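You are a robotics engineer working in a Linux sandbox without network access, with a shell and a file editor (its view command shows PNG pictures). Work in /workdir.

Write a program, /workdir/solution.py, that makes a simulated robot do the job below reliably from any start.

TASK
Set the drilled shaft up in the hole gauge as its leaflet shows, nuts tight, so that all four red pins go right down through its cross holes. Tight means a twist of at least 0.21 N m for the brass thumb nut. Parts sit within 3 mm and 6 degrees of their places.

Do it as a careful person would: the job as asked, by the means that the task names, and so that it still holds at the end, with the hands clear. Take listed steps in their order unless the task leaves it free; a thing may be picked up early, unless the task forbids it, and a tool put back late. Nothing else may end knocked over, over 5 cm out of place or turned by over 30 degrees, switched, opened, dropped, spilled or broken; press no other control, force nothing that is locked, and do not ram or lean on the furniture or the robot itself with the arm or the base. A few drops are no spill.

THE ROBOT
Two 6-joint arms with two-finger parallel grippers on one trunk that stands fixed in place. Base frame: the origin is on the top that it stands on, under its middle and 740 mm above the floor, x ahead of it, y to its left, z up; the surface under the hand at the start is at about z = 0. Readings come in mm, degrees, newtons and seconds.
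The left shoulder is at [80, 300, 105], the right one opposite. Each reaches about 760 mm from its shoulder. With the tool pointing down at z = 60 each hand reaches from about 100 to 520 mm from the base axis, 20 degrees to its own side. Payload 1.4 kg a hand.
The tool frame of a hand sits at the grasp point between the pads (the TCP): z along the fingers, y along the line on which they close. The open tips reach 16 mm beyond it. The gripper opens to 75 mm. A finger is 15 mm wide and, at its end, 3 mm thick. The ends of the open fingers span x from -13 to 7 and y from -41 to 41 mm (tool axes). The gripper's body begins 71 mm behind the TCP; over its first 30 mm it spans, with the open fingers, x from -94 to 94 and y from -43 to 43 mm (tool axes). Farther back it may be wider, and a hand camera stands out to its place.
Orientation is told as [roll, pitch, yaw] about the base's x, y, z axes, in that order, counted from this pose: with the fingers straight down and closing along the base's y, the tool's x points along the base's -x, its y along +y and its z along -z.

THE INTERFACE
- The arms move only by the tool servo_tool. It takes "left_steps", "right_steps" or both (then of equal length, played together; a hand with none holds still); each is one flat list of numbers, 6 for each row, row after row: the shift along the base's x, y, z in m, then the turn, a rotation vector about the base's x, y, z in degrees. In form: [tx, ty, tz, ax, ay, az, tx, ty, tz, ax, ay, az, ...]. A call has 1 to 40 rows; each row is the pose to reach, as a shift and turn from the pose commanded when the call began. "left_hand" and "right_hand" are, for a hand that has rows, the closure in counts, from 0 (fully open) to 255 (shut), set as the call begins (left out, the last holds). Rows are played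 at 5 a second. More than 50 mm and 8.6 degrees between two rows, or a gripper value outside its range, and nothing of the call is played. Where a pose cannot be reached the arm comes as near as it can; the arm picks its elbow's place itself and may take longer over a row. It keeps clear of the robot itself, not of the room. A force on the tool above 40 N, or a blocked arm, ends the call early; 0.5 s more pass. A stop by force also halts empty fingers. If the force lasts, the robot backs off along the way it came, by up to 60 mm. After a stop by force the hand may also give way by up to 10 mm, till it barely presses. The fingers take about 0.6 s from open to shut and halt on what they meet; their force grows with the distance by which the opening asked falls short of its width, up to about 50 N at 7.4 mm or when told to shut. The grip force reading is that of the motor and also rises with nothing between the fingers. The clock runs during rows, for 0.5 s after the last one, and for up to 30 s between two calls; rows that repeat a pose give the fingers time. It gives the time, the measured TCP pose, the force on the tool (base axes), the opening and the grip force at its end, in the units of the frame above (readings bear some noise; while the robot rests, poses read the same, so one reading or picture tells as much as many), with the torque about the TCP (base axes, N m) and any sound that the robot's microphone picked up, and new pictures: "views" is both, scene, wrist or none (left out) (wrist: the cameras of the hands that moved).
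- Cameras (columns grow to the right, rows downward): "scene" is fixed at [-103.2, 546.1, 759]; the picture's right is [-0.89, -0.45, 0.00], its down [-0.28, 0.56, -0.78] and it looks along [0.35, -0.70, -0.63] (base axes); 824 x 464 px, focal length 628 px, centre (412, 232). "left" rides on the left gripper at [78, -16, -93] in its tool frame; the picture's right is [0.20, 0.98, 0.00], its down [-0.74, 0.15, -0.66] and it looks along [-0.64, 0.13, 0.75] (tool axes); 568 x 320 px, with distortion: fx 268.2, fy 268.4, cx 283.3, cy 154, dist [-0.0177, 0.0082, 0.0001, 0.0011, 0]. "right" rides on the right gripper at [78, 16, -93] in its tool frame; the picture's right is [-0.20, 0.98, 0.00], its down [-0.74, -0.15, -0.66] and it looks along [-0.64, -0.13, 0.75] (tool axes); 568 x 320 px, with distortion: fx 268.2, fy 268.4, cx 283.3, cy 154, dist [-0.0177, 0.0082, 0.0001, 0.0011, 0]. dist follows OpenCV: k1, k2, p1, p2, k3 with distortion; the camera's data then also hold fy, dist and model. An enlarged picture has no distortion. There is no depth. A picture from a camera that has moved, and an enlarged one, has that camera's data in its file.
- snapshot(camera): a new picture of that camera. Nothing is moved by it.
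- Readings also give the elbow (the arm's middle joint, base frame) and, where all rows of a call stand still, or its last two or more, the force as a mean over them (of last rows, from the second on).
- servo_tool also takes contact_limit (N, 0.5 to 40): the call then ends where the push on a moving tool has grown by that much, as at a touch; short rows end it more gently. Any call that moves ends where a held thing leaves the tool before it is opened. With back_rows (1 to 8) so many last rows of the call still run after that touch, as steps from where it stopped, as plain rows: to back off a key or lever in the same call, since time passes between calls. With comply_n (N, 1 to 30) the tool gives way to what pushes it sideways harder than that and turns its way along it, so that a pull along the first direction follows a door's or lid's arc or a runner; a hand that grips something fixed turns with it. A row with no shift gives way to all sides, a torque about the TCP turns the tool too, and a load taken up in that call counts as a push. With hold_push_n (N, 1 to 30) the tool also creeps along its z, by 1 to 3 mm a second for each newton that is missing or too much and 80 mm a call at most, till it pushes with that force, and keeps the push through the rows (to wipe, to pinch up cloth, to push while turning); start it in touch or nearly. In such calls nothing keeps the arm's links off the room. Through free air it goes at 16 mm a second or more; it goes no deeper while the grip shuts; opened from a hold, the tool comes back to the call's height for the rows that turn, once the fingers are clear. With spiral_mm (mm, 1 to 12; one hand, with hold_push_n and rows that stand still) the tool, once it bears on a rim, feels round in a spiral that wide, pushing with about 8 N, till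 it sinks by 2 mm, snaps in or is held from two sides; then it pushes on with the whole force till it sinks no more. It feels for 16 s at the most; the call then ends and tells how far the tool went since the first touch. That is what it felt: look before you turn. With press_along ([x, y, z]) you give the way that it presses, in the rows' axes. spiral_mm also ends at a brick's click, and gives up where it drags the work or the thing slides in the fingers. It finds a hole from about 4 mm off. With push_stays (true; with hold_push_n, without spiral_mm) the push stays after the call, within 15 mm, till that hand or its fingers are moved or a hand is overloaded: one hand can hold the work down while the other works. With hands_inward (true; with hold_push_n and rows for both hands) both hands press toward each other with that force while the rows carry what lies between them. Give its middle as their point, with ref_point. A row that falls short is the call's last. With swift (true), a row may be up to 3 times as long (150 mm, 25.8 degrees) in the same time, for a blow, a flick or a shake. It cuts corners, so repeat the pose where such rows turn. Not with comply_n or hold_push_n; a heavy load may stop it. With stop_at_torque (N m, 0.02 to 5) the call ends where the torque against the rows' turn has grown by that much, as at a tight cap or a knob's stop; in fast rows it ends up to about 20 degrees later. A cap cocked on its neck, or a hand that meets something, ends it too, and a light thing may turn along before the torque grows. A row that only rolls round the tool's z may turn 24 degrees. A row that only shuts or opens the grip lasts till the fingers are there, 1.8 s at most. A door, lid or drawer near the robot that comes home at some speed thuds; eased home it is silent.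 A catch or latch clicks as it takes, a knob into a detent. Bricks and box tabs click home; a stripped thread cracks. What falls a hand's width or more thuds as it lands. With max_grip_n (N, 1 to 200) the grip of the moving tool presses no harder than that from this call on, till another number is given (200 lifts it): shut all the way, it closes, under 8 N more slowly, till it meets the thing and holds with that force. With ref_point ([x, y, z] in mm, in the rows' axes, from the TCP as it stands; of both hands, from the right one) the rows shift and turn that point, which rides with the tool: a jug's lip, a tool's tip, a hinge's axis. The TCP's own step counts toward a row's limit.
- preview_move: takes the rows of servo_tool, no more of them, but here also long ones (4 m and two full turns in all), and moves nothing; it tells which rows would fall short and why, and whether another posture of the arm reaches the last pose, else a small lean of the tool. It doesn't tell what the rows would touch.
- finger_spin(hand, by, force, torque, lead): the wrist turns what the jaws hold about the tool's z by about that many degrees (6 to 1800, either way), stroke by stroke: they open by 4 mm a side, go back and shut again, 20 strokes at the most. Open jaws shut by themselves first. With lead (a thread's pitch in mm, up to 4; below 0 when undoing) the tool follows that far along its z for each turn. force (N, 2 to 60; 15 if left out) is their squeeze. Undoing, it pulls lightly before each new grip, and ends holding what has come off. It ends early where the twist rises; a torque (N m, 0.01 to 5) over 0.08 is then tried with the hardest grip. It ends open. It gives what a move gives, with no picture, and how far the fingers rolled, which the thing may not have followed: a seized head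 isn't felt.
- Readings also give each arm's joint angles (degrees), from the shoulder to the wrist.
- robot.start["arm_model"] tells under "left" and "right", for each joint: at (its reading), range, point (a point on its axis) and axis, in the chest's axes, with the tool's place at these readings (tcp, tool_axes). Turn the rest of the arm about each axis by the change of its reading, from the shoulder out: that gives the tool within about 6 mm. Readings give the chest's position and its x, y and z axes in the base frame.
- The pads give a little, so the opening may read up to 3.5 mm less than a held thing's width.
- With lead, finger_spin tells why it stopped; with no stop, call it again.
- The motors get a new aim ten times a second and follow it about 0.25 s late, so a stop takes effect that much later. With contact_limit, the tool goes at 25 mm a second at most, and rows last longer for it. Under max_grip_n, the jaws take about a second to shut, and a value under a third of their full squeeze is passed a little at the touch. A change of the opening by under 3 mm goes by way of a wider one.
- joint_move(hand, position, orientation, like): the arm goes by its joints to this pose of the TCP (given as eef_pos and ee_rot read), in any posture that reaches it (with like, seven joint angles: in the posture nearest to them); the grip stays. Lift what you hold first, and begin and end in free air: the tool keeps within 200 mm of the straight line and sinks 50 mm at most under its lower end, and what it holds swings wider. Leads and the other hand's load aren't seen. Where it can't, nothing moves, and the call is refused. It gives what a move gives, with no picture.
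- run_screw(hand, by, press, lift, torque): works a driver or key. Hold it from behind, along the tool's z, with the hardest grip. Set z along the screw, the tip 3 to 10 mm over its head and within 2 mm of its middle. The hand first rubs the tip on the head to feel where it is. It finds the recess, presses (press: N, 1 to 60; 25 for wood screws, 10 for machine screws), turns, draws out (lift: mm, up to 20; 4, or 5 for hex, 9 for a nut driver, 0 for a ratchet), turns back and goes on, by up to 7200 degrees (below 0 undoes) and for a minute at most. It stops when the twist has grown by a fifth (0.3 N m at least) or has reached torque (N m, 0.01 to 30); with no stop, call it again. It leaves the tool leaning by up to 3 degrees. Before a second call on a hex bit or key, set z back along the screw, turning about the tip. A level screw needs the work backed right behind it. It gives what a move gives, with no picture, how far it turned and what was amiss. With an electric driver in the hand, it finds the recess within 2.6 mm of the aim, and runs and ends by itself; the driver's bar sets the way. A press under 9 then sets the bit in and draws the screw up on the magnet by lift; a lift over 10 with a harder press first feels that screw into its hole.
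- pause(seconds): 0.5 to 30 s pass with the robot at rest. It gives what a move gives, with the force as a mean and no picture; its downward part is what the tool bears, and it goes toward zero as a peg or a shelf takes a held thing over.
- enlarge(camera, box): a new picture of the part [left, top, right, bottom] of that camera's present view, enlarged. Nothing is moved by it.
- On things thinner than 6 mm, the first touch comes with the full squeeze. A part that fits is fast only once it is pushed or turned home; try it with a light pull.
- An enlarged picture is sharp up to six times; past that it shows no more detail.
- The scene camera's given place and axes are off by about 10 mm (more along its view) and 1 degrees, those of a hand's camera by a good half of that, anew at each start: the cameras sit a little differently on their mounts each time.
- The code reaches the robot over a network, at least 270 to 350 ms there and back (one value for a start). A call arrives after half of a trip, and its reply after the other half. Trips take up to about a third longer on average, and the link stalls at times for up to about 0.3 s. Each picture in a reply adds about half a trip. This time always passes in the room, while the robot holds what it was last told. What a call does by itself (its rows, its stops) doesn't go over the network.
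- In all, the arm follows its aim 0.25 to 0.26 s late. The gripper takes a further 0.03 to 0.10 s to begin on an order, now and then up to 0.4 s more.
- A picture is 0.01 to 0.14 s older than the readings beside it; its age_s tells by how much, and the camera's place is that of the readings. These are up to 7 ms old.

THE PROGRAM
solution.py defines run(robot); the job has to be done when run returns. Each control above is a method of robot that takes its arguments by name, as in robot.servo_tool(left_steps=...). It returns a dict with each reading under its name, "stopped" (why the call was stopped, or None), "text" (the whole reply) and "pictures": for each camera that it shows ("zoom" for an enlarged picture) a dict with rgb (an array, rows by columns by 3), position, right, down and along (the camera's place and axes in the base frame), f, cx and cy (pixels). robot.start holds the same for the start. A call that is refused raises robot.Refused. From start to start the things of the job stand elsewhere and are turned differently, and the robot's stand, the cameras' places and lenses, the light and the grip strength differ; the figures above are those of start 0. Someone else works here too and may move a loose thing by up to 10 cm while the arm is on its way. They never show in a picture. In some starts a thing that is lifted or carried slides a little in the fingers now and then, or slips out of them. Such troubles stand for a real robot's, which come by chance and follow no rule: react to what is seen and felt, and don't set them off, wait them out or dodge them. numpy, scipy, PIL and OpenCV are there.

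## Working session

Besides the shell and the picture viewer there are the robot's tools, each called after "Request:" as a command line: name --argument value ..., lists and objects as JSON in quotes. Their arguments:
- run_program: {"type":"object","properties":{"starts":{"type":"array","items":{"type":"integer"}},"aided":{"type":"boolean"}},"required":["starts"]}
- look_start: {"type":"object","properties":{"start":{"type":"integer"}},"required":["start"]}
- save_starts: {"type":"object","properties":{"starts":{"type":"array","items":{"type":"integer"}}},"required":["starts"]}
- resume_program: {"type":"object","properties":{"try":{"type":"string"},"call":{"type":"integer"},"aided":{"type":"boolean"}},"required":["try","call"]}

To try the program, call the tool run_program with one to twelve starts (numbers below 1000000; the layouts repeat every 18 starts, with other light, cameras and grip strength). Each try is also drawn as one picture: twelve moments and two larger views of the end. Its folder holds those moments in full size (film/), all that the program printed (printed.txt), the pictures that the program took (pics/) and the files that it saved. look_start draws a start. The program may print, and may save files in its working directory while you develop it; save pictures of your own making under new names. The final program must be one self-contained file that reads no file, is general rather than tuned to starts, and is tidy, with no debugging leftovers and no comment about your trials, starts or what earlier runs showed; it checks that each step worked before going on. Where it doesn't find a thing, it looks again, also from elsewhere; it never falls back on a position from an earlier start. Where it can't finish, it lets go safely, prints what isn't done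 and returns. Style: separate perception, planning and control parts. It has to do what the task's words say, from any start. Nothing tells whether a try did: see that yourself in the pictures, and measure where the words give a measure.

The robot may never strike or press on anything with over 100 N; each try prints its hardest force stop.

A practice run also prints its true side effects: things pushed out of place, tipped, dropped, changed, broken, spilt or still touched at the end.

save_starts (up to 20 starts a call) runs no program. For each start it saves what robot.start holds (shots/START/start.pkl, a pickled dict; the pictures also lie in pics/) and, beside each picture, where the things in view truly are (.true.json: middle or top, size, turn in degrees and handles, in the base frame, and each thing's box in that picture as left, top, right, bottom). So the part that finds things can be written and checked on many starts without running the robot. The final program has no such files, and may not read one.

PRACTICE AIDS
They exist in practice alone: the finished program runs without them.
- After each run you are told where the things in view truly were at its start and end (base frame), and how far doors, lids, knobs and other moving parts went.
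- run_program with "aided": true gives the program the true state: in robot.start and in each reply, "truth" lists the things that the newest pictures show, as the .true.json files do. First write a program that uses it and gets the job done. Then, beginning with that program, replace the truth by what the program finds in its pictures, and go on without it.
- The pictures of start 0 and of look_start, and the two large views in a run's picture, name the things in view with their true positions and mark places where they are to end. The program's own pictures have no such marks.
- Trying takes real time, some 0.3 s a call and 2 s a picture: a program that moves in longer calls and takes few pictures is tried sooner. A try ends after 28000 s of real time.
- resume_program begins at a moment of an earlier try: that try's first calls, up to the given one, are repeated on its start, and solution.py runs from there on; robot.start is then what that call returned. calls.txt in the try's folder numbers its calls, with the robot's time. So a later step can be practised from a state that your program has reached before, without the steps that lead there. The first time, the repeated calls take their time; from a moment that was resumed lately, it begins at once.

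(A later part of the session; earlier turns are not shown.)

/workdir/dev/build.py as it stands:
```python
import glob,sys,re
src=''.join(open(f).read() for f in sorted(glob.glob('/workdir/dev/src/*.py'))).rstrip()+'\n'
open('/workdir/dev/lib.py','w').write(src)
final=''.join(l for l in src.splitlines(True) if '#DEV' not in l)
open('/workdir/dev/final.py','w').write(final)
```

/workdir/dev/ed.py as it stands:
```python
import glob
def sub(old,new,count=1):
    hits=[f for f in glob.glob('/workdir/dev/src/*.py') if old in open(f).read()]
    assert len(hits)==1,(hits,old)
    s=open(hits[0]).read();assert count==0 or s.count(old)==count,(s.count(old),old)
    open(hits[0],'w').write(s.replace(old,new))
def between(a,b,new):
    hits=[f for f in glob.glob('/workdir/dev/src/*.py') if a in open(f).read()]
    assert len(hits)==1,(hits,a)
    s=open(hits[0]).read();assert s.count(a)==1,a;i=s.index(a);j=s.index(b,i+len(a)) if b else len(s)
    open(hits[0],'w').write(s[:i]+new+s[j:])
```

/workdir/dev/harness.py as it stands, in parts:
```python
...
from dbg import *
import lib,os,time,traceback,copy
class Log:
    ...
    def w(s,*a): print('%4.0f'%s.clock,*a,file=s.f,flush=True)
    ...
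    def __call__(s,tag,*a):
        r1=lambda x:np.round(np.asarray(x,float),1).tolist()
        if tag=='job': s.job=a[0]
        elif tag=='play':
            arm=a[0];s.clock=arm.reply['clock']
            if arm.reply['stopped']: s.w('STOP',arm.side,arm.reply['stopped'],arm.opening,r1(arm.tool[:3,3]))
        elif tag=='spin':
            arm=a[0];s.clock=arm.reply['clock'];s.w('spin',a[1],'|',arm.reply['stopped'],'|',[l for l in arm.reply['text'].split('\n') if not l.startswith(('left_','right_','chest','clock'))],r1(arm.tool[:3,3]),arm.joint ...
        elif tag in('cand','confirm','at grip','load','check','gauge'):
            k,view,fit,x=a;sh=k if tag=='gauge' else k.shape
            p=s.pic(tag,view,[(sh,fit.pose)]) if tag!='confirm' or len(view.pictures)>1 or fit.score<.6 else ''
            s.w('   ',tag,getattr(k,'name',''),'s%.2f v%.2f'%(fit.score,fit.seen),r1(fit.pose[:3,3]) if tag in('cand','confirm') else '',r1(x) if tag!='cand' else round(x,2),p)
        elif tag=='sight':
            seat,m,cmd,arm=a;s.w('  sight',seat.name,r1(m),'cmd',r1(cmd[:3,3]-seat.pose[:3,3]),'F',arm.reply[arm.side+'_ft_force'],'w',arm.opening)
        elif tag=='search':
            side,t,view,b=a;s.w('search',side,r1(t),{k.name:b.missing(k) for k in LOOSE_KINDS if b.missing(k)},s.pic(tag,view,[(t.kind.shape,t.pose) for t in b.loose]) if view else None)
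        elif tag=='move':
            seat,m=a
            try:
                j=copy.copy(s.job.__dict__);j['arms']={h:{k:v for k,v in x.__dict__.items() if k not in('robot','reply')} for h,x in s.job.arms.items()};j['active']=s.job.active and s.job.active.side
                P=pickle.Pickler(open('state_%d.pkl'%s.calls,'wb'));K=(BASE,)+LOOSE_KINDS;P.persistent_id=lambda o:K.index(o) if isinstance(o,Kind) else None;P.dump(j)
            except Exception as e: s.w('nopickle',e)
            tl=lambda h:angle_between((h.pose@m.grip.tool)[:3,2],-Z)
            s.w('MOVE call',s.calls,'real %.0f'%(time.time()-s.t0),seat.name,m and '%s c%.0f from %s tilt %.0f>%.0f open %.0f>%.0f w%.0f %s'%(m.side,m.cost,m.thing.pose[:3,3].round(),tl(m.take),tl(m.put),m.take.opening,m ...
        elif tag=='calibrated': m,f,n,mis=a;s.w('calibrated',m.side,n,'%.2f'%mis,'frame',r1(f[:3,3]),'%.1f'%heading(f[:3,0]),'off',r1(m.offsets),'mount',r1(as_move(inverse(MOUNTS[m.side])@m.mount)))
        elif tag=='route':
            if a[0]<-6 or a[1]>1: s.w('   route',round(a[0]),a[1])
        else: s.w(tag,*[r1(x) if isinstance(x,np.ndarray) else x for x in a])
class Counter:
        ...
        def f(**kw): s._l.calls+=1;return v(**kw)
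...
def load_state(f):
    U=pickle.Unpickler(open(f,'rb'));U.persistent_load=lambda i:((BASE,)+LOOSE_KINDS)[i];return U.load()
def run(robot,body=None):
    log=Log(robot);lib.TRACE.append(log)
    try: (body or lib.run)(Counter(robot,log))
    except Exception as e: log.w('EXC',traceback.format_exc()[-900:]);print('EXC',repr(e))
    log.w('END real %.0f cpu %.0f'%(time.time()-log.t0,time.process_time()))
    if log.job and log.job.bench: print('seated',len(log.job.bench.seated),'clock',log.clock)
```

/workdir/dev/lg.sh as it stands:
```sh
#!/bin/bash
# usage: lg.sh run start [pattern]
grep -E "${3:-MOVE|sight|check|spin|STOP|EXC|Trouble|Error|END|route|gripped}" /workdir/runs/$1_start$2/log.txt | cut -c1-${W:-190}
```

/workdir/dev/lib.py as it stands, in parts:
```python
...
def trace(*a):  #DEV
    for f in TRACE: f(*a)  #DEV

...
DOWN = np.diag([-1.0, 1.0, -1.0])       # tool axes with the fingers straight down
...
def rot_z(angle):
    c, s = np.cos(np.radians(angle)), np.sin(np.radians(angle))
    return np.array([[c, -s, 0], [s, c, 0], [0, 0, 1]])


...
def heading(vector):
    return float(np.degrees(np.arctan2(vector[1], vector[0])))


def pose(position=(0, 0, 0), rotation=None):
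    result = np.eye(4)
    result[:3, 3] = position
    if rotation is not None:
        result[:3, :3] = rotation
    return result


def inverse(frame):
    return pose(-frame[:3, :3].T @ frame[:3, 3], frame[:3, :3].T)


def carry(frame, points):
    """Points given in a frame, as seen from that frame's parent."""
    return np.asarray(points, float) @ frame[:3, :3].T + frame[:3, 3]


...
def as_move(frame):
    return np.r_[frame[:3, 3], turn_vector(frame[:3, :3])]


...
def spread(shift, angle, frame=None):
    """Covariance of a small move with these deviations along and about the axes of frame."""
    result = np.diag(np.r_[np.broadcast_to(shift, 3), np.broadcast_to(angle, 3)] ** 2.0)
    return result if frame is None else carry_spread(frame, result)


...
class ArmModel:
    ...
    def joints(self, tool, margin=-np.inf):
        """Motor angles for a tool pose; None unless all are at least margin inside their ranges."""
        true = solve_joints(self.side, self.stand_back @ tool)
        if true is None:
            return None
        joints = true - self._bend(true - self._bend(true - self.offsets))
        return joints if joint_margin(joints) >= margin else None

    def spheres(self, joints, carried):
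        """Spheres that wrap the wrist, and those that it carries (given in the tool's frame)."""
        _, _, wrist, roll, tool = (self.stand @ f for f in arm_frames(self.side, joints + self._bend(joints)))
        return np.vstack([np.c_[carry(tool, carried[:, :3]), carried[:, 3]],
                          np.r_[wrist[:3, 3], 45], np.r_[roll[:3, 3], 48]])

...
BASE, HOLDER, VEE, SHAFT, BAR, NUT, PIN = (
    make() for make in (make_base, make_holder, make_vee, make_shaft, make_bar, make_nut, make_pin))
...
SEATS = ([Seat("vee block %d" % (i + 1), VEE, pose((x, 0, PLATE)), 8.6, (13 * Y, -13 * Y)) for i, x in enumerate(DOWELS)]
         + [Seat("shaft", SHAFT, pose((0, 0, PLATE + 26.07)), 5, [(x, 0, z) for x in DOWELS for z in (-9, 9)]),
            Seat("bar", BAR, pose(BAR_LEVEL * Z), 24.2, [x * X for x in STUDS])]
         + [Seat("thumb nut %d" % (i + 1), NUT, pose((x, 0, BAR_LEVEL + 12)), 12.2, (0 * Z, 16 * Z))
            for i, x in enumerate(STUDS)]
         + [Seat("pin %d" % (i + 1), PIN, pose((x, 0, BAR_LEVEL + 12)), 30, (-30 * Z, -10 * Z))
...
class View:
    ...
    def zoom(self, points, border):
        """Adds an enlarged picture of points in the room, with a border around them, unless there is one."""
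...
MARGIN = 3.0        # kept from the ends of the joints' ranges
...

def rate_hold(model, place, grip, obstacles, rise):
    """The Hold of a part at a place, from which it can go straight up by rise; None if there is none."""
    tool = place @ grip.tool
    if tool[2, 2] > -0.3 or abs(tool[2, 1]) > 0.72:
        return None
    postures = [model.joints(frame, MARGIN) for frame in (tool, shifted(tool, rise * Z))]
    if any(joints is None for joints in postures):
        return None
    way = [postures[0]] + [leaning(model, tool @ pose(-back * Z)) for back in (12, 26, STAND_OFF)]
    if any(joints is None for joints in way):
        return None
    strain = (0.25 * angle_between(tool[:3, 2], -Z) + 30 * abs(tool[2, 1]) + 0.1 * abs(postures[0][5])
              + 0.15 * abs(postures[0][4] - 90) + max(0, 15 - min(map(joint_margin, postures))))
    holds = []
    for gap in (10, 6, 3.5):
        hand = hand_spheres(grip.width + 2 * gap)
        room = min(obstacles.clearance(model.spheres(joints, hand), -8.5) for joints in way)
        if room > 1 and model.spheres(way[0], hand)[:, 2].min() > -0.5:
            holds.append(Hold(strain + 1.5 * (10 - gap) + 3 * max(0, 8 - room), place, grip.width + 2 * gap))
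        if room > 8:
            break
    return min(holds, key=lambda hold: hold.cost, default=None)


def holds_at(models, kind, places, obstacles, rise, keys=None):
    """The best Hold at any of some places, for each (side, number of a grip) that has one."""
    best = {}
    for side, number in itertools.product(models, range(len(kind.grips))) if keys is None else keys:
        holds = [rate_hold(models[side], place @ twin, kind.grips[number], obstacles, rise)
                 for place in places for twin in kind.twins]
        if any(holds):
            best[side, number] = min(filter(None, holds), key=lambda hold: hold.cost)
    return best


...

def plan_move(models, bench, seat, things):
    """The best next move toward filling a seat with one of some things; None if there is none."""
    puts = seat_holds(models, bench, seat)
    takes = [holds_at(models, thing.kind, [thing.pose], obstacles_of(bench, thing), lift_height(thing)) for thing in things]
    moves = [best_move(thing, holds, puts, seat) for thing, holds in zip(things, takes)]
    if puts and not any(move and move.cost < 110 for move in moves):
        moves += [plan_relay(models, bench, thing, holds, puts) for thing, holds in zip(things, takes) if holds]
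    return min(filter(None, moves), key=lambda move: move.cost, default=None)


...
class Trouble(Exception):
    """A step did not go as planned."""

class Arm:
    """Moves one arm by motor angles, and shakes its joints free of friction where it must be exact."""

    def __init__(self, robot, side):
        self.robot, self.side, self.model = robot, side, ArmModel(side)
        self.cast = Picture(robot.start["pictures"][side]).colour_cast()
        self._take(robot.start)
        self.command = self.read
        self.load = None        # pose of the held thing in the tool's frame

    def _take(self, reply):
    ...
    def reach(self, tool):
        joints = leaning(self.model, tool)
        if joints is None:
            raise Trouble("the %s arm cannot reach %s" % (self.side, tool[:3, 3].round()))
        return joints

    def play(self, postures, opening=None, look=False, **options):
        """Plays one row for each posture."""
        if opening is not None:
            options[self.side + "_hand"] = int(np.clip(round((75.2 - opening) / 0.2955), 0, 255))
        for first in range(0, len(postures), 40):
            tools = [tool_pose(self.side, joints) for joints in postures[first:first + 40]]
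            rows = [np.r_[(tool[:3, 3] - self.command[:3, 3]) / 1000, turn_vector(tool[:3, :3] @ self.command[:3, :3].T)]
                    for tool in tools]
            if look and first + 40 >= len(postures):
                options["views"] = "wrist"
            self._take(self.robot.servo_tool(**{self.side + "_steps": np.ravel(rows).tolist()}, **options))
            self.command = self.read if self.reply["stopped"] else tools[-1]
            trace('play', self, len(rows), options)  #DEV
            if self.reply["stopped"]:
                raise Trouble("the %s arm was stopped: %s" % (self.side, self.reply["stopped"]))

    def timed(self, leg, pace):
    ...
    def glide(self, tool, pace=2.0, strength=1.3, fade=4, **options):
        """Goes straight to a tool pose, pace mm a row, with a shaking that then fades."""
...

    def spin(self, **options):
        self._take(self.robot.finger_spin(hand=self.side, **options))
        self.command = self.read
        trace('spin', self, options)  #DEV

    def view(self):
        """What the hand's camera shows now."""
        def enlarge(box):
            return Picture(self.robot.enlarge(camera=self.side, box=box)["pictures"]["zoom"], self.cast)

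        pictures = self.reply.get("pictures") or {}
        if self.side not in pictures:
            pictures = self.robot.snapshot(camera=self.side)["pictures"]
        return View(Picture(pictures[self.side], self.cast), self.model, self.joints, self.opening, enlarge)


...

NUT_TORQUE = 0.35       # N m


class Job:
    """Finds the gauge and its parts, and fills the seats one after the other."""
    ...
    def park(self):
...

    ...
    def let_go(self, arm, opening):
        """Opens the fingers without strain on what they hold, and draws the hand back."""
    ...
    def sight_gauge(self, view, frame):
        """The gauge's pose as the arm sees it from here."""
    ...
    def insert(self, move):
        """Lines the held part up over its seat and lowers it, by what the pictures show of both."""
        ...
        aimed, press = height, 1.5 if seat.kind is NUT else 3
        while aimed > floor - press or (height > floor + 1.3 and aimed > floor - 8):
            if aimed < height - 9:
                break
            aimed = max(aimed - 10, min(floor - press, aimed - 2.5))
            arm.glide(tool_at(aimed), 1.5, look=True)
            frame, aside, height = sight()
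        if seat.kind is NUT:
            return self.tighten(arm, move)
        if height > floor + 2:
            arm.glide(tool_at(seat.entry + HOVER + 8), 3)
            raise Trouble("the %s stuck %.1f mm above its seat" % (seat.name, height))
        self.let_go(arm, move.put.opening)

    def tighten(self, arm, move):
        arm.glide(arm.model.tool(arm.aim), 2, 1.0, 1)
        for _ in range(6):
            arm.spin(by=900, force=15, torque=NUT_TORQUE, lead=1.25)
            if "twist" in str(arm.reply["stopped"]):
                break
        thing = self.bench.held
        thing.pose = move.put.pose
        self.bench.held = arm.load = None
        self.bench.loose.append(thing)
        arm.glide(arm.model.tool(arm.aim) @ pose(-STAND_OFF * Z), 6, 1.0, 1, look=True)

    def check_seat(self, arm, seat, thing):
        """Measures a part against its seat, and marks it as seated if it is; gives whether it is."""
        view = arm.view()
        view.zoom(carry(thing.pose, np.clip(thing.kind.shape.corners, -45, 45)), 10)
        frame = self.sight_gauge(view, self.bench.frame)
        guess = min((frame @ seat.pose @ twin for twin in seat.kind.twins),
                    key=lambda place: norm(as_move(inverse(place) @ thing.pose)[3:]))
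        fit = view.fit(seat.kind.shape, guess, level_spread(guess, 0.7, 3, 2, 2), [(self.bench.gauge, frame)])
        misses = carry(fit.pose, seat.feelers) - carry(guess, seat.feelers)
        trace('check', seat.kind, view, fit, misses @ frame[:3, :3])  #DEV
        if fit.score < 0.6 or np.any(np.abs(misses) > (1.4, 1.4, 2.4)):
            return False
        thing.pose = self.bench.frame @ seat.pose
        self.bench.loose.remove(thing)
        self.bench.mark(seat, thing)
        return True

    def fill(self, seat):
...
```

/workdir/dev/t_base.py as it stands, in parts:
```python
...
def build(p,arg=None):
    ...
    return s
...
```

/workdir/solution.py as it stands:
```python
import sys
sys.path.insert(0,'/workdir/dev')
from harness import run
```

View /workdir/pics/a.png

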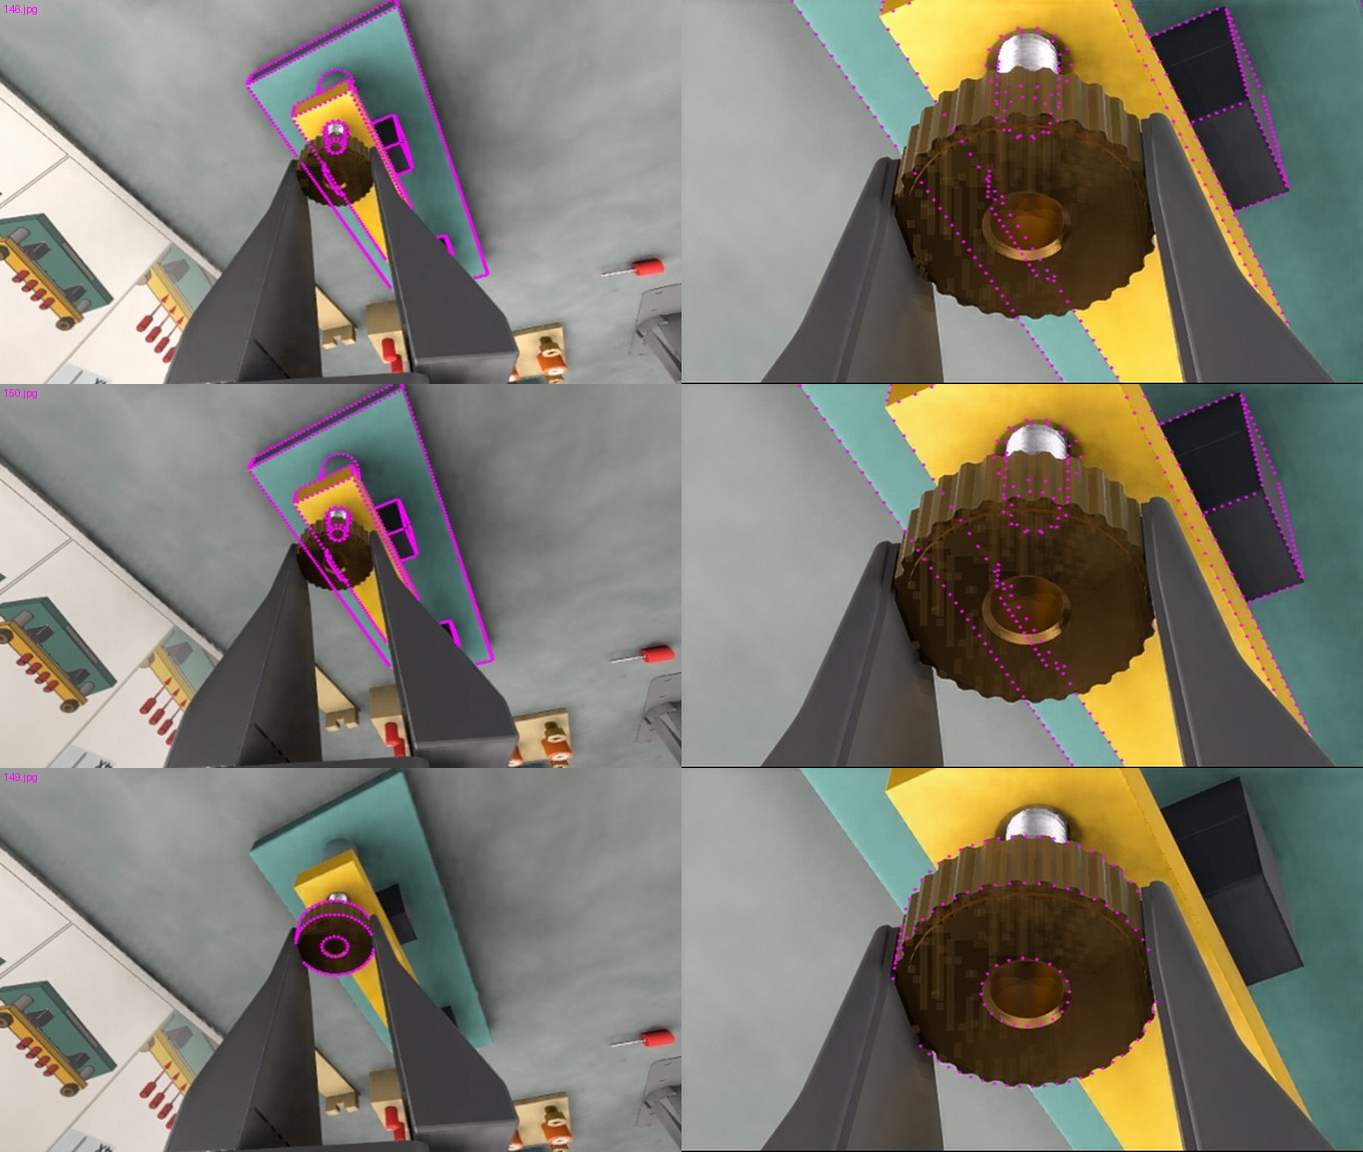

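```bash
cd /workdir/dev; python3 - <<'E'
from ed import *
between("    def spin(self","    def view(self)","")
sub("""            if self.reply["stopped"]:
                raise Trouble("the %s arm was stopped: %s" % (self.side, self.reply["stopped"]))
""","""            if self.reply["stopped"]:
                raise Stopped("the %s arm was %s" % (self.side, self.reply["stopped"]))
""")
sub('''class Arm:
''','''class Stopped(Trouble):
    """The robot ended a move early."""


class Arm:
''')
sub("            return self.tighten(arm, move)","            return self.tighten(arm, seat, frame)")
between("    def tighten(self","    def check_seat",'''    def tighten(self, arm, seat, frame):
        """Turns a nut that is held on its stud down, stroke by stroke, until it resists."""
        nut, grip = self.bench.held, inverse(arm.load)
        axis = frame @ seat.pose
        height = (inverse(axis) @ nut.pose)[2, 3]
        grip = pose(grip[2, 3] * Z, DOWN)

        def tool_at(yaw, height):
            return axis @ pose(height * Z, rot_z(yaw)) @ grip

        yaw = heading((inverse(axis) @ arm.tool)[:3, 0]) - 180
        first, last = stroke_range(arm.model, tool_at, yaw)
        for stroke in range(30):
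            yaws = np.arange(yaw, last, -TURN_STEP)[1:]
            rows = [arm.reach(tool_at(angle, height - 1.5 - PITCH * (yaw - angle) / 360)) for angle in yaws]
            try:
                arm.play(rows, stop_at_torque=NUT_TORQUE)
                resisted = False
            except Stopped:
                resisted = True
            now = (inverse(axis) @ arm.tool @ inverse(grip))
            trace('turned', yaw, last, heading(now[:3, 0]), now[:3, 3], arm.aim - arm.joints, arm.reply[arm.side + '_moment'], arm.reply[arm.side + '_ft_force'], arm.opening)  #DEV
            yaw = yaw + (heading(now[:3, 0]) - yaw + 270) % 360 - 270
            height = now[2, 3]
            if resisted and height < 2:
                break
            arm.grip(48)
            arm.play([arm.reach(tool_at(angle, height + 1)) for angle in np.linspace(yaw, first, 2 + int((first - yaw) / 16))[1:]], swift=True)
            arm.glide(tool_at(first, height), 2, 1.8, 4, look=True)
            view = arm.view()
            view.zoom(carry(axis @ pose(height * Z), NUT.shape.corners), 8)
            guess = axis @ pose(height * Z)
            fit = view.fit(NUT.shape, guess, spread((1, 1, 2), 2), (), (3, 1.5, 0.8))
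            frame = self.sight_gauge(view, frame)
            axis = frame @ seat.pose
            trace('at grip', NUT, view, fit, np.r_[as_move(inverse(axis) @ fit.pose), (inverse(arm.tool) @ fit.pose)[:3, 3]])  #DEV
            height, yaw = (inverse(axis) @ fit.pose)[2, 3], first
            arm.grip(0)
        arm.load = inverse(arm.tool) @ axis
        self.let_go(arm, 48)

''')
sub("NUT_TORQUE = 0.35       # N m","NUT_TORQUE = 0.35       # N m\nPITCH = 1.25\nTURN_STEP = 7.5")
sub("def plan_move(",'''def stroke_range(model, tool_at, yaw):
    """The highest and the lowest yaw to which a hand can be rolled, from a yaw at which it is."""
    ends = []
    for step in (5, -5):
        end = yaw
        while all(model.joints(tool_at(end + step, height), MARGIN + 4) is not None for height in (-4, 16)):
            end += step
        ends.append(end)
    return ends


def plan_move(''')
sub("model.spheres(way[0], hand)[:, 2].min() > -0.5","model.spheres(way[0], hand)[:, 2].min() > floor - 1")
sub("def rate_hold(model, place, grip, obstacles, rise):","def rate_hold(model, kind, place, grip, obstacles, rise):")
sub("rate_hold(models[side], place @ twin,","rate_hold(models[side], kind, place @ twin,")
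sub("    holds = []\n    for gap in","    holds, floor = [], min(0, carry(place, kind.shape.corners)[:, 2].min())\n    for gap in")
sub("model.spheres(joints, hand), -8.5)","model.spheres(joints, hand), -12)")
E
cat >> harness.py <<'E'
def restore(robot,f):
    class R:
        start=None
        def __getattr__(s,k): return getattr(robot,k)
    r=R();r.start=robot.pause(seconds=.5);st=load_state(f);job=Job.__new__(Job);arms={}
    for h,d in st['arms'].items():
        a=Arm.__new__(Arm);a.__dict__.update(d);a.robot=robot;a._take(r.start);arms[h]=a
    job.__dict__.update(st);job.arms=arms;job.active=arms.get(st['active']);trace('job',job);return job
def resume(f,then=None):
    def body(robot):
        job=restore(robot,f);robot._l.calls+=int(f.split('_')[-1][:-4])
        if then: return then(job)
        if hasattr(job,'assemble'): return job.assemble()
        for seat in SEATS:
            if seat.name not in job.bench.seated: job.fill(seat)
        job.park()
    return lambda robot: run(robot,body)
E
python3 - <<'E'
p='/workdir/dev/harness.py';s=open(p).read()
s=s.replace("arm=a[0];s.clock=arm.reply['clock']\n","arm=a[0];s.clock=arm.reply['clock'];s.plays.append((s.clock,arm.side,a[1],sys._getframe(3).f_code.co_name,sys._getframe(4).f_code.co_name,arm.aim,arm.joints,arm.load is not None))\n")
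s=s.replace("s.n=0;","s.n=0;s.plays=[];").replace("import lib,os","import sys,lib,os")
s=s.replace("    log.w('END real","    pickle.dump(log.plays,open('plays.pkl','wb'))\n    log.w('END real")
open(p,'w').write(s)
E
cat > sol.sh <<'E'
#!/bin/bash
cd /workdir/dev; python3 build.py
if [ -z "$1" ]; then L="from harness import run"; else L="import harness; run=harness.resume('/workdir/runs/$1/state_$2.pkl')"; fi
printf "import sys\nsys.path.insert(0,'/workdir/dev')\n$L\n" > /workdir/solution.py
cd /workdir; python3 -c "import solution"
E
chmod +x sol.sh; ./sol.sh 011_start4 211; sed -n 209,213p ../runs/011_start4/calls.txt | cut -c1-150
```

```text
209 587.9 s servo_tool
210 590.8 s servo_tool
211 591.3 s enlarge
212 597.4 s servo_tool
213 598.0 s enlarge
```

Request:
resume_program --try "011_start4" --call 211

```text
start 4: the program ran to its end; ended at 1506 s after 383 calls; force stops 0; side effects: none; picture: runs/012_start4/film.png
truly, at the start (base frame, mm): vee block middle [372.0, -48.0, 15.0], turned 106.0 degrees; vee block middle [239.0, -249.0, 15.0], turned -15.0 degrees; drilled shaft middle [427.0, 65.0, 21.0], turned -90.0 degrees; gauge bar middle [427.0, -190.0, 6.0], turned -90.0 degrees; check pin middle [117.0, 136.0, 7.0], turned -96.0 degrees; check pin middle [369.0, 157.0, 30.0], turned 81.0 degrees; check pin middle [319.0, 120.0, 30.0], turned 81.0 degrees; check pin middle [363.0, 114.0, 30.0], turned 81.0 degrees; brass thumb nut middle [348.0, -259.0, 8.0], turned 134.0 degrees; brass thumb nut middle [284.0, -318.0, 8.0], turned -166.0 degrees; long pillar middle [382.0, 256.0, 52.0], turned 90.0 degrees; roller shaft middle [382.0, 368.0, 75.0], turned 90.0 degrees; thumb nut middle [322.0, 256.0, 16.0], turned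 90.0 degrees; toothed pulley middle [322.0, 368.0, 15.0], turned 90.0 degrees; kitting board middle [292.0, 312.0, 17.0], turned -90.0 degrees; feed roller middle [262.0, 312.0, 19.0], turned 90.0 degrees
truly, at the end (base frame, mm): vee block middle [287.0, 1.0, 33.0], turned 90.0 degrees; vee block middle [286.0, -121.0, 33.0], turned 90.0 degrees; drilled shaft middle [286.0, -60.0, 44.0], turned 90.0 degrees; gauge bar middle [287.0, -60.0, 59.0], turned -90.0 degrees; check pin middle [117.0, 136.0, 7.0], turned -96.0 degrees; check pin middle [369.0, 157.0, 30.0], turned 81.0 degrees; check pin middle [319.0, 120.0, 30.0], turned 81.0 degrees; check pin middle [363.0, 114.0, 30.0], turned 81.0 degrees; brass thumb nut middle [287.0, 41.0, 81.0], turned -123.0 degrees; brass thumb nut middle [287.0, -161.0, 74.0], turned 93.0 degrees; feed unit base middle [261.0, 510.0, 63.0], turned -90.0 degrees; roller shaft middle [382.0, 368.0, 75.0], turned 90.0 degrees; short sleeve middle [262.0, 368.0, 23.0], turned 90.0 degrees; toothed pulley middle [322.0, 368.0, 15.0], turned 90.0 degrees; hole gauge base middle [287.0, -60.0, 39.0], turned -90.0 degrees; pin holder middle [344.0, 139.0, 18.0], turned -99.0 degrees
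EXC Trouble('not seated')
seated 5 clock 1505.5
```

```bash
cd /workdir/dev; W=200 ./lg.sh 012 4 "MOVE|sight|turned|at grip|STOP|check" | sed 's/  */ /g; s/, /,/g' | head -75
```

```text
 0 MOVE call 212 real 1 thumb nut 1 right c5 from [ 280. -317. 1.] tilt 1>0 open 50>50 w30 
 592 at grip thumb nut s0.99 v1.00 [0.9,0.3,1.2] #2
 604 sight thumb nut 1 [[2.8,1.1,24.8],[2.9,0.9,24.8]] cmd [0.7,0.6,24.4] F [-2.0,-1.5,-2.1] w 28.4
 608 sight thumb nut 1 [[0.3,0.4,17.2],[0.3,0.4,17.2]] cmd [0.1,0.3,17.1] F [0.1,0.7,-0.7] w 28.4
 612 sight thumb nut 1 [[-1.5,0.3,16.6],[-1.4,0.3,16.6]] cmd [-1.2,0.3,16.7] F [1.4,0.7,0.3] w 28.4
 616 sight thumb nut 1 [[0.9,-0.1,17.1],[0.9,-0.1,17.1]] cmd [0.6,-0.1,17.2] F [1.2,0.2,-1.5] w 28.4
 620 sight thumb nut 1 [[-0.2,-0.5,17.4],[-0.2,-0.5,17.4]] cmd [-0.1,-0.4,17.4] F [0.6,0.6,-0.8] w 28.4
 624 sight thumb nut 1 [[0.5,0.1,7.8],[0.4,-0.1,7.8]] cmd [-0.2,-0.0,7.6] F [-0.4,1.0,-1.5] w 28.4
 630 turned -195.09143478329165 -355.0914347832917 8.210545457015172 [-0.8,-0.0,7.5] [-0.1,-0.6,1.0,-0.9,0.1,0.7] [-0.06,-0.31,0.06] [1.5,1.6,-1.3] 28.4
 638 at grip thumb nut s0.99 v1.00 [0.2,-0.1,6.5,0.1,-0.5,-0.1,1.3,-1.0,22.2] #17
 648 turned -120.09143478329165 -355.0914347832917 8.449440069265188 [0.1,-0.4,7.3] [0.1,-0.4,1.1,-1.1,0.1,1.1] [-0.13,-0.03,0.05] [0.3,1.2,1.7] 28.7
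 656 at grip thumb nut s0.99 v1.00 [1.0,0.6,6.8,0.3,-0.4,-0.1,1.4,0.4,22.3] #19
 666 turned -120.09143478329165 -355.0914347832917 8.468675824256326 [-0.5,-0.5,8.0] [0.1,-0.6,1.3,-1.3,0.3,1.2] [-0.08,-0.22,0.04] [-0.5,0.9,0.3] 29.2
 674 at grip thumb nut s1.00 v1.00 [0.6,0.7,6.0,0.4,-0.0,0.0,0.9,-0.1,23.1] #21
 684 turned -120.09143478329165 -355.0914347832917 8.413751482596307 [-0.7,-0.2,7.4] [0.2,-0.5,1.3,-1.2,0.4,1.2] [-0.04,-0.28,0.03] [0.7,0.8,3.1] 28.2
 691 at grip thumb nut s0.99 v1.00 [0.7,0.7,5.3,0.4,-0.1,0.0,0.9,0.2,23.5] #23
 702 turned -120.09143478329165 -355.0914347832917 8.546209109238369 [-1.2,-0.9,7.3] [-0.1,-0.6,1.6,-1.6,0.3,1.1] [0.0,-0.34,0.06] [-0.2,-0.4,1.7] 28.7
 710 at grip thumb nut s0.99 v1.00 [0.7,0.8,4.3,0.9,-0.5,0.1,1.9,0.3,24.2] #25
 720 turned -120.09143478329165 -355.0914347832917 8.604781042009794 [-1.5,-1.6,7.0] [-0.3,-0.4,1.5,-1.7,0.2,0.9] [0.07,-0.33,0.06] [1.3,-0.2,3.3] 29.1
 727 at grip thumb nut s0.99 v1.00 [0.9,0.9,3.9,0.7,-0.2,-0.1,0.4,1.1,25.1] #27
 737 turned -120.09143478329165 -355.0914347832917 8.528336526301944 [-2.0,-0.7,7.3] [-0.2,-0.3,1.5,-1.5,0.4,1.0] [-0.06,0.01,0.08] [2.5,0.7,4.3] 28.5
 745 at grip thumb nut s0.42 v1.00 [-0.3,-0.4,9.0,0.6,-0.5,-0.1,-0.6,0.3,20.0] #29
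 755 turned -120.09143478329165 -355.0914347832917 7.974260856538967 [-1.2,-0.6,8.0] [-0.1,-0.5,0.7,-0.6,0.3,0.5] [-0.09,0.07,0.06] [3.3,1.4,2.0] 28.3
 764 at grip thumb nut s0.41 v1.00 [-0.2,-0.6,8.3,0.9,0.0,0.1,-0.1,0.2,21.3] #31
 774 turned -120.09143478329165 -355.0914347832917 8.552330831249183 [-1.1,-0.8,8.5] [-0.1,-0.7,1.2,-1.2,0.1,1.0] [-0.03,-0.07,0.11] [1.8,1.3,3.1] 28.1
 781 at grip thumb nut s0.41 v1.00 [0.1,-0.1,9.1,0.4,-0.1,0.0,-0.4,0.0,21.3] #33
 792 turned -120.09143478329165 -355.0914347832917 8.161494131502998 [-3.6,2.8,10.4] [-0.1,-0.7,1.4,-0.5,0.5,0.7] [0.02,-0.03,0.05] [2.8,1.3,1.4] 0.0
 800 at grip thumb nut s0.41 v1.00 [0.3,0.1,9.3,0.2,0.3,-0.0,0.7,0.6,22.7] #35
 810 turned -120.09143478329165 -355.0914347832917 8.039742162154413 [-3.2,2.9,10.2] [-0.1,-0.6,1.3,-0.4,0.4,0.5] [0.06,0.04,0.05] [2.9,0.8,1.4] 0.0
 818 at grip thumb nut s0.42 v1.00 [0.3,0.1,9.7,0.1,0.2,-0.0,-0.3,0.3,22.3] #37
 829 turned -120.09143478329165 -355.0914347832917 8.011523551230212 [-2.6,2.8,10.1] [-0.1,-0.7,1.3,-0.4,0.3,0.6] [-0.02,0.03,0.02] [1.5,1.6,0.9] 0.0
 837 at grip thumb nut s0.38 v1.00 [0.3,-0.7,10.3,-0.1,0.2,-0.1,-1.0,1.5,21.9] #39
 848 turned -120.09143478329165 -355.0914347832917 8.017915239213611 [-1.2,2.5,10.4] [0.2,-0.7,1.2,-0.5,0.3,0.8] [-0.06,0.06,0.06] [3.6,1.9,1.8] 0.1
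 856 at grip thumb nut s0.38 v1.00 [0.2,0.0,10.0,-0.2,0.5,0.1,0.5,0.7,22.2] #41
 866 turned -120.09143478329165 -355.0914347832917 8.09228026741018 [-2.9,3.4,10.2] [-0.1,-1.0,1.4,-0.4,0.3,0.6] [0.03,-0.02,0.04] [2.4,0.9,0.7] 0.2
 874 at grip thumb nut s0.38 v1.00 [-0.6,-0.6,9.9,-0.3,0.4,0.1,-0.1,1.0,21.6] #43
 885 turned -120.09143478329165 -355.0914347832917 8.155978806729307 [-2.1,1.3,10.3] [-0.1,-0.7,1.3,-0.8,0.2,0.6] [0.01,0.07,0.04] [4.2,0.8,0.7] 0.0
 893 at grip thumb nut s0.42 v1.00 [1.2,1.0,11.3,0.3,-0.6,-0.2,-0.6,0.7,20.9] #45
 903 turned -120.09143478329165 -355.0914347832917 7.98269226068298 [-2.0,3.2,11.9] [-0.0,-0.8,1.4,-0.6,0.2,0.6] [0.01,-0.03,0.03] [2.8,0.2,0.2] 0.0
 911 at grip thumb nut s0.37 v1.00 [-0.5,-0.7,10.4,-0.0,0.8,0.1,-0.5,0.8,22.7] #47
 922 turned -120.09143478329165 -355.0914347832917 8.162339662385067 [-3.0,2.5,10.2] [-0.2,-0.9,1.3,-0.4,0.2,0.5] [0.02,-0.07,0.04] [-0.2,-0.1,-0.2] 0.0
 930 at grip thumb nut s0.41 v1.00 [0.5,0.3,10.1,-0.2,0.3,0.1,-0.2,0.6,21.2] #49
 940 turned -120.09143478329165 -355.0914347832917 7.614131647538322 [-2.9,4.0,10.3] [-0.0,-0.9,1.4,-0.4,0.3,0.2] [0.01,-0.01,0.05] [3.3,1.9,0.9] 0.2
 948 at grip thumb nut s0.39 v1.00 [0.2,-0.5,10.6,-0.2,0.1,0.0,0.1,1.6,21.0] #51
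 959 turned -120.09143478329165 -355.0914347832917 8.01516974405306 [-2.4,3.7,10.8] [0.0,-1.0,1.5,-0.5,0.2,0.6] [-0.03,-0.02,0.04] [2.8,1.3,0.8] 0.0
 967 at grip thumb nut s0.39 v1.00 [-0.2,-0.2,10.6,0.1,0.3,0.0,-0.8,0.7,21.3] #53
 978 turned -120.09143478329165 -355.0914347832917 7.94684915952901 [-1.6,1.8,11.0] [0.1,-0.7,1.2,-0.7,0.3,0.6] [-0.02,-0.06,0.05] [-0.3,0.5,-0.1] 0.4
 986 at grip thumb nut s0.40 v1.00 [0.0,-0.3,10.8,-0.0,0.3,-0.1,-0.2,-0.1,22.0] #55
 997 turned -120.09143478329165 -355.0914347832917 7.794719629053454 [-1.6,2.5,11.0] [0.1,-0.7,1.2,-0.5,0.2,0.5] [0.01,0.02,0.06] [3.1,1.9,1.1] 0.0
1004 at grip thumb nut s0.41 v1.00 [0.7,0.6,10.5,-0.1,0.3,-0.0,-0.1,0.6,21.6] #57
1015 turned -120.09143478329165 -355.0914347832917 8.08321462235452 [-2.0,3.0,10.6] [-0.0,-0.9,1.3,-0.5,0.1,0.6] [0.05,-0.09,0.05] [-0.6,-0.1,0.4] 0.0
1023 at grip thumb nut s0.42 v1.00 [0.9,0.5,10.6,-0.4,-0.1,-0.2,-0.1,0.8,22.7] #59
1034 turned -120.09143478329165 -355.0914347832917 8.013222956795653 [-2.2,3.3,10.7] [0.1,-1.0,1.5,-0.6,0.3,0.7] [0.0,0.02,0.04] [1.4,0.6,2.1] 0.0
1042 at grip thumb nut s0.40 v1.00 [-0.0,-0.5,10.7,-0.3,0.3,0.1,-0.1,0.3,20.9] #61
1052 turned -120.09143478329165 -355.0914347832917 8.052302441600572 [-2.8,3.1,10.2] [-0.1,-0.8,1.1,-0.2,0.3,0.5] [-0.03,-0.06,0.01] [3.0,0.6,2.7] 0.0
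1060 at grip thumb nut s0.38 v1.00 [-0.6,-0.5,10.0,0.1,0.6,-0.0,-0.2,1.3,21.4] #63
1071 turned -120.09143478329165 -355.0914347832917 7.840752273873308 [-2.9,3.8,10.5] [0.1,-1.0,1.5,-0.5,0.5,0.5] [-0.03,-0.05,0.04] [0.5,0.3,0.4] 0.0
1079 at grip thumb nut s0.38 v1.00 [-0.5,-0.4,10.1,0.3,0.5,0.1,-0.9,0.6,22.3] #65
1090 turned -120.09143478329165 -355.0914347832917 7.906358108958881 [-2.6,3.6,10.3] [-0.0,-1.0,1.5,-0.5,0.3,0.5] [-0.04,-0.04,0.02] [1.8,0.4,0.7] 0.0
1097 at grip thumb nut s0.41 v1.00 [0.7,0.3,10.3,-0.1,0.1,0.0,-0.5,1.2,21.7] #67
1108 turned -120.09143478329165 -355.0914347832917 8.108693659640464 [-3.5,4.9,10.6] [0.0,-1.3,1.8,-0.4,0.4,0.7] [-0.01,0.0,0.06] [1.2,1.5,1.7] 0.1
1116 at grip thumb nut s0.39 v1.00 [0.4,-0.5,10.6,0.2,0.5,-0.0,-0.3,1.3,21.1] #69
1126 turned -120.09143478329165 -355.0914347832917 7.685987768178878 [-2.2,2.3,10.7] [-0.1,-0.6,1.1,-0.5,0.2,0.2] [0.04,0.02,0.04] [2.2,0.7,1.3] 0.0
1134 at grip thumb nut s0.40 v1.00 [0.6,0.6,10.7,-0.3,0.3,-0.0,0.1,1.5,21.4] #71
1145 turned -120.09143478329165 -355.0914347832917 8.044401914886773 [-3.2,4.1,10.8] [-0.1,-1.1,1.6,-0.4,0.2,0.5] [0.01,-0.01,0.05] [2.2,0.2,0.8] 0.0
1153 at grip thumb nut s0.38 v1.00 [-0.3,-1.0,9.8,-0.6,0.2,0.1,-0.7,1.5,22.0] #73
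1163 turned -120.09143478329165 -355.0914347832917 8.010139207853893 [-2.4,2.8,10.3] [-0.1,-0.8,1.4,-0.6,0.3,0.6] [-0.08,0.04,0.06] [3.8,-0.1,0.8] 0.0
1171 at grip thumb nut s0.40 v1.00 [0.6,0.6,10.6,0.2,0.4,0.0,-0.7,0.9,22.0] #75
1182 check thumb nut s0.99 v1.00 [[0.2,0.4,1.3],[0.4,0.3,1.3]] #77
1182 MOVE call 416 real 490 thumb nut 2 right c16 from [ 345. -259. 1.] tilt 1>0 open 50>50 w30 
1198 at grip thumb nut s0.99 v1.00 [0.9,0.1,-0.4] #79
1210 sight thumb nut 2 [[1.4,0.4,29.5],[1.9,0.3,29.5]] cmd [0.8,-0.2,27.1] F [-1.7,-3.4,-1.4] w 28.6
1215 sight thumb nut 2 [[-1.0,-0.9,17.6],[-1.0,-0.9,17.6]] cmd [-0.9,-1.1,17.6] F [-0.7,-2.0,-0.5] w 28.6
1219 sight thumb nut 2 [[0.4,-0.8,14.9],[0.3,-0.8,14.9]] cmd [0.3,-0.6,15.3] F [-2.1,-3.4,-1.5] w 28.6
1222 sight thumb nut 2 [[-0.3,0.7,16.1],[-0.2,0.7,16.1]] cmd [-0.1,0.5,16.3] F [1.4,2.6,0.9] w 28.6
```

```bash
cd /workdir; ls; ls dev dev/src; wc -l dev/src/*.py; ls runs
```

```text
dev
pics
runs
shots
solution.py
start0
dev:
__pycache__
baseobs.pkl
build.py
dbg.py
e1.py
e2.py
ed.py
exp.py
final.py
finger.pkl
finger2.pkl
harness.py
kin.py
kin0.py
lg.sh
lib.py
mont.py
sol.sh
src
t_arm.py
t_arm2.py
t_base.py
t_col.py
t_det.py
t_finger.py
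t_finger0.py
t_finger2.py
t_p2.py
t_parts.py
t_plan.py
t_show.py
truth.py

dev/src:
00_head.py
10_geometry.py
20_shape.py
25_hand.py
30_parts.py
40_bench.py
50_routes.py
55_plan.py
60_control.py
70_job.py
   20 dev/src/00_head.py
  156 dev/src/10_geometry.py
  326 dev/src/20_shape.py
  140 dev/src/25_hand.py
  147 dev/src/30_parts.py
  261 dev/src/40_bench.py
  183 dev/src/50_routes.py
  137 dev/src/55_plan.py
  115 dev/src/60_control.py
  325 dev/src/70_job.py
 1810 total
002_start11
003_start11
004_start11
005_start0
005_start11
005_start12
005_start4
006_start11
006_start4
007_start11
007_start3
008_start11
008_start3
009_start12
009_start14
009_start17
009_start5
009_start7
009_start8
010_start4
011_start0
011_start12
011_start4
012_start4
```

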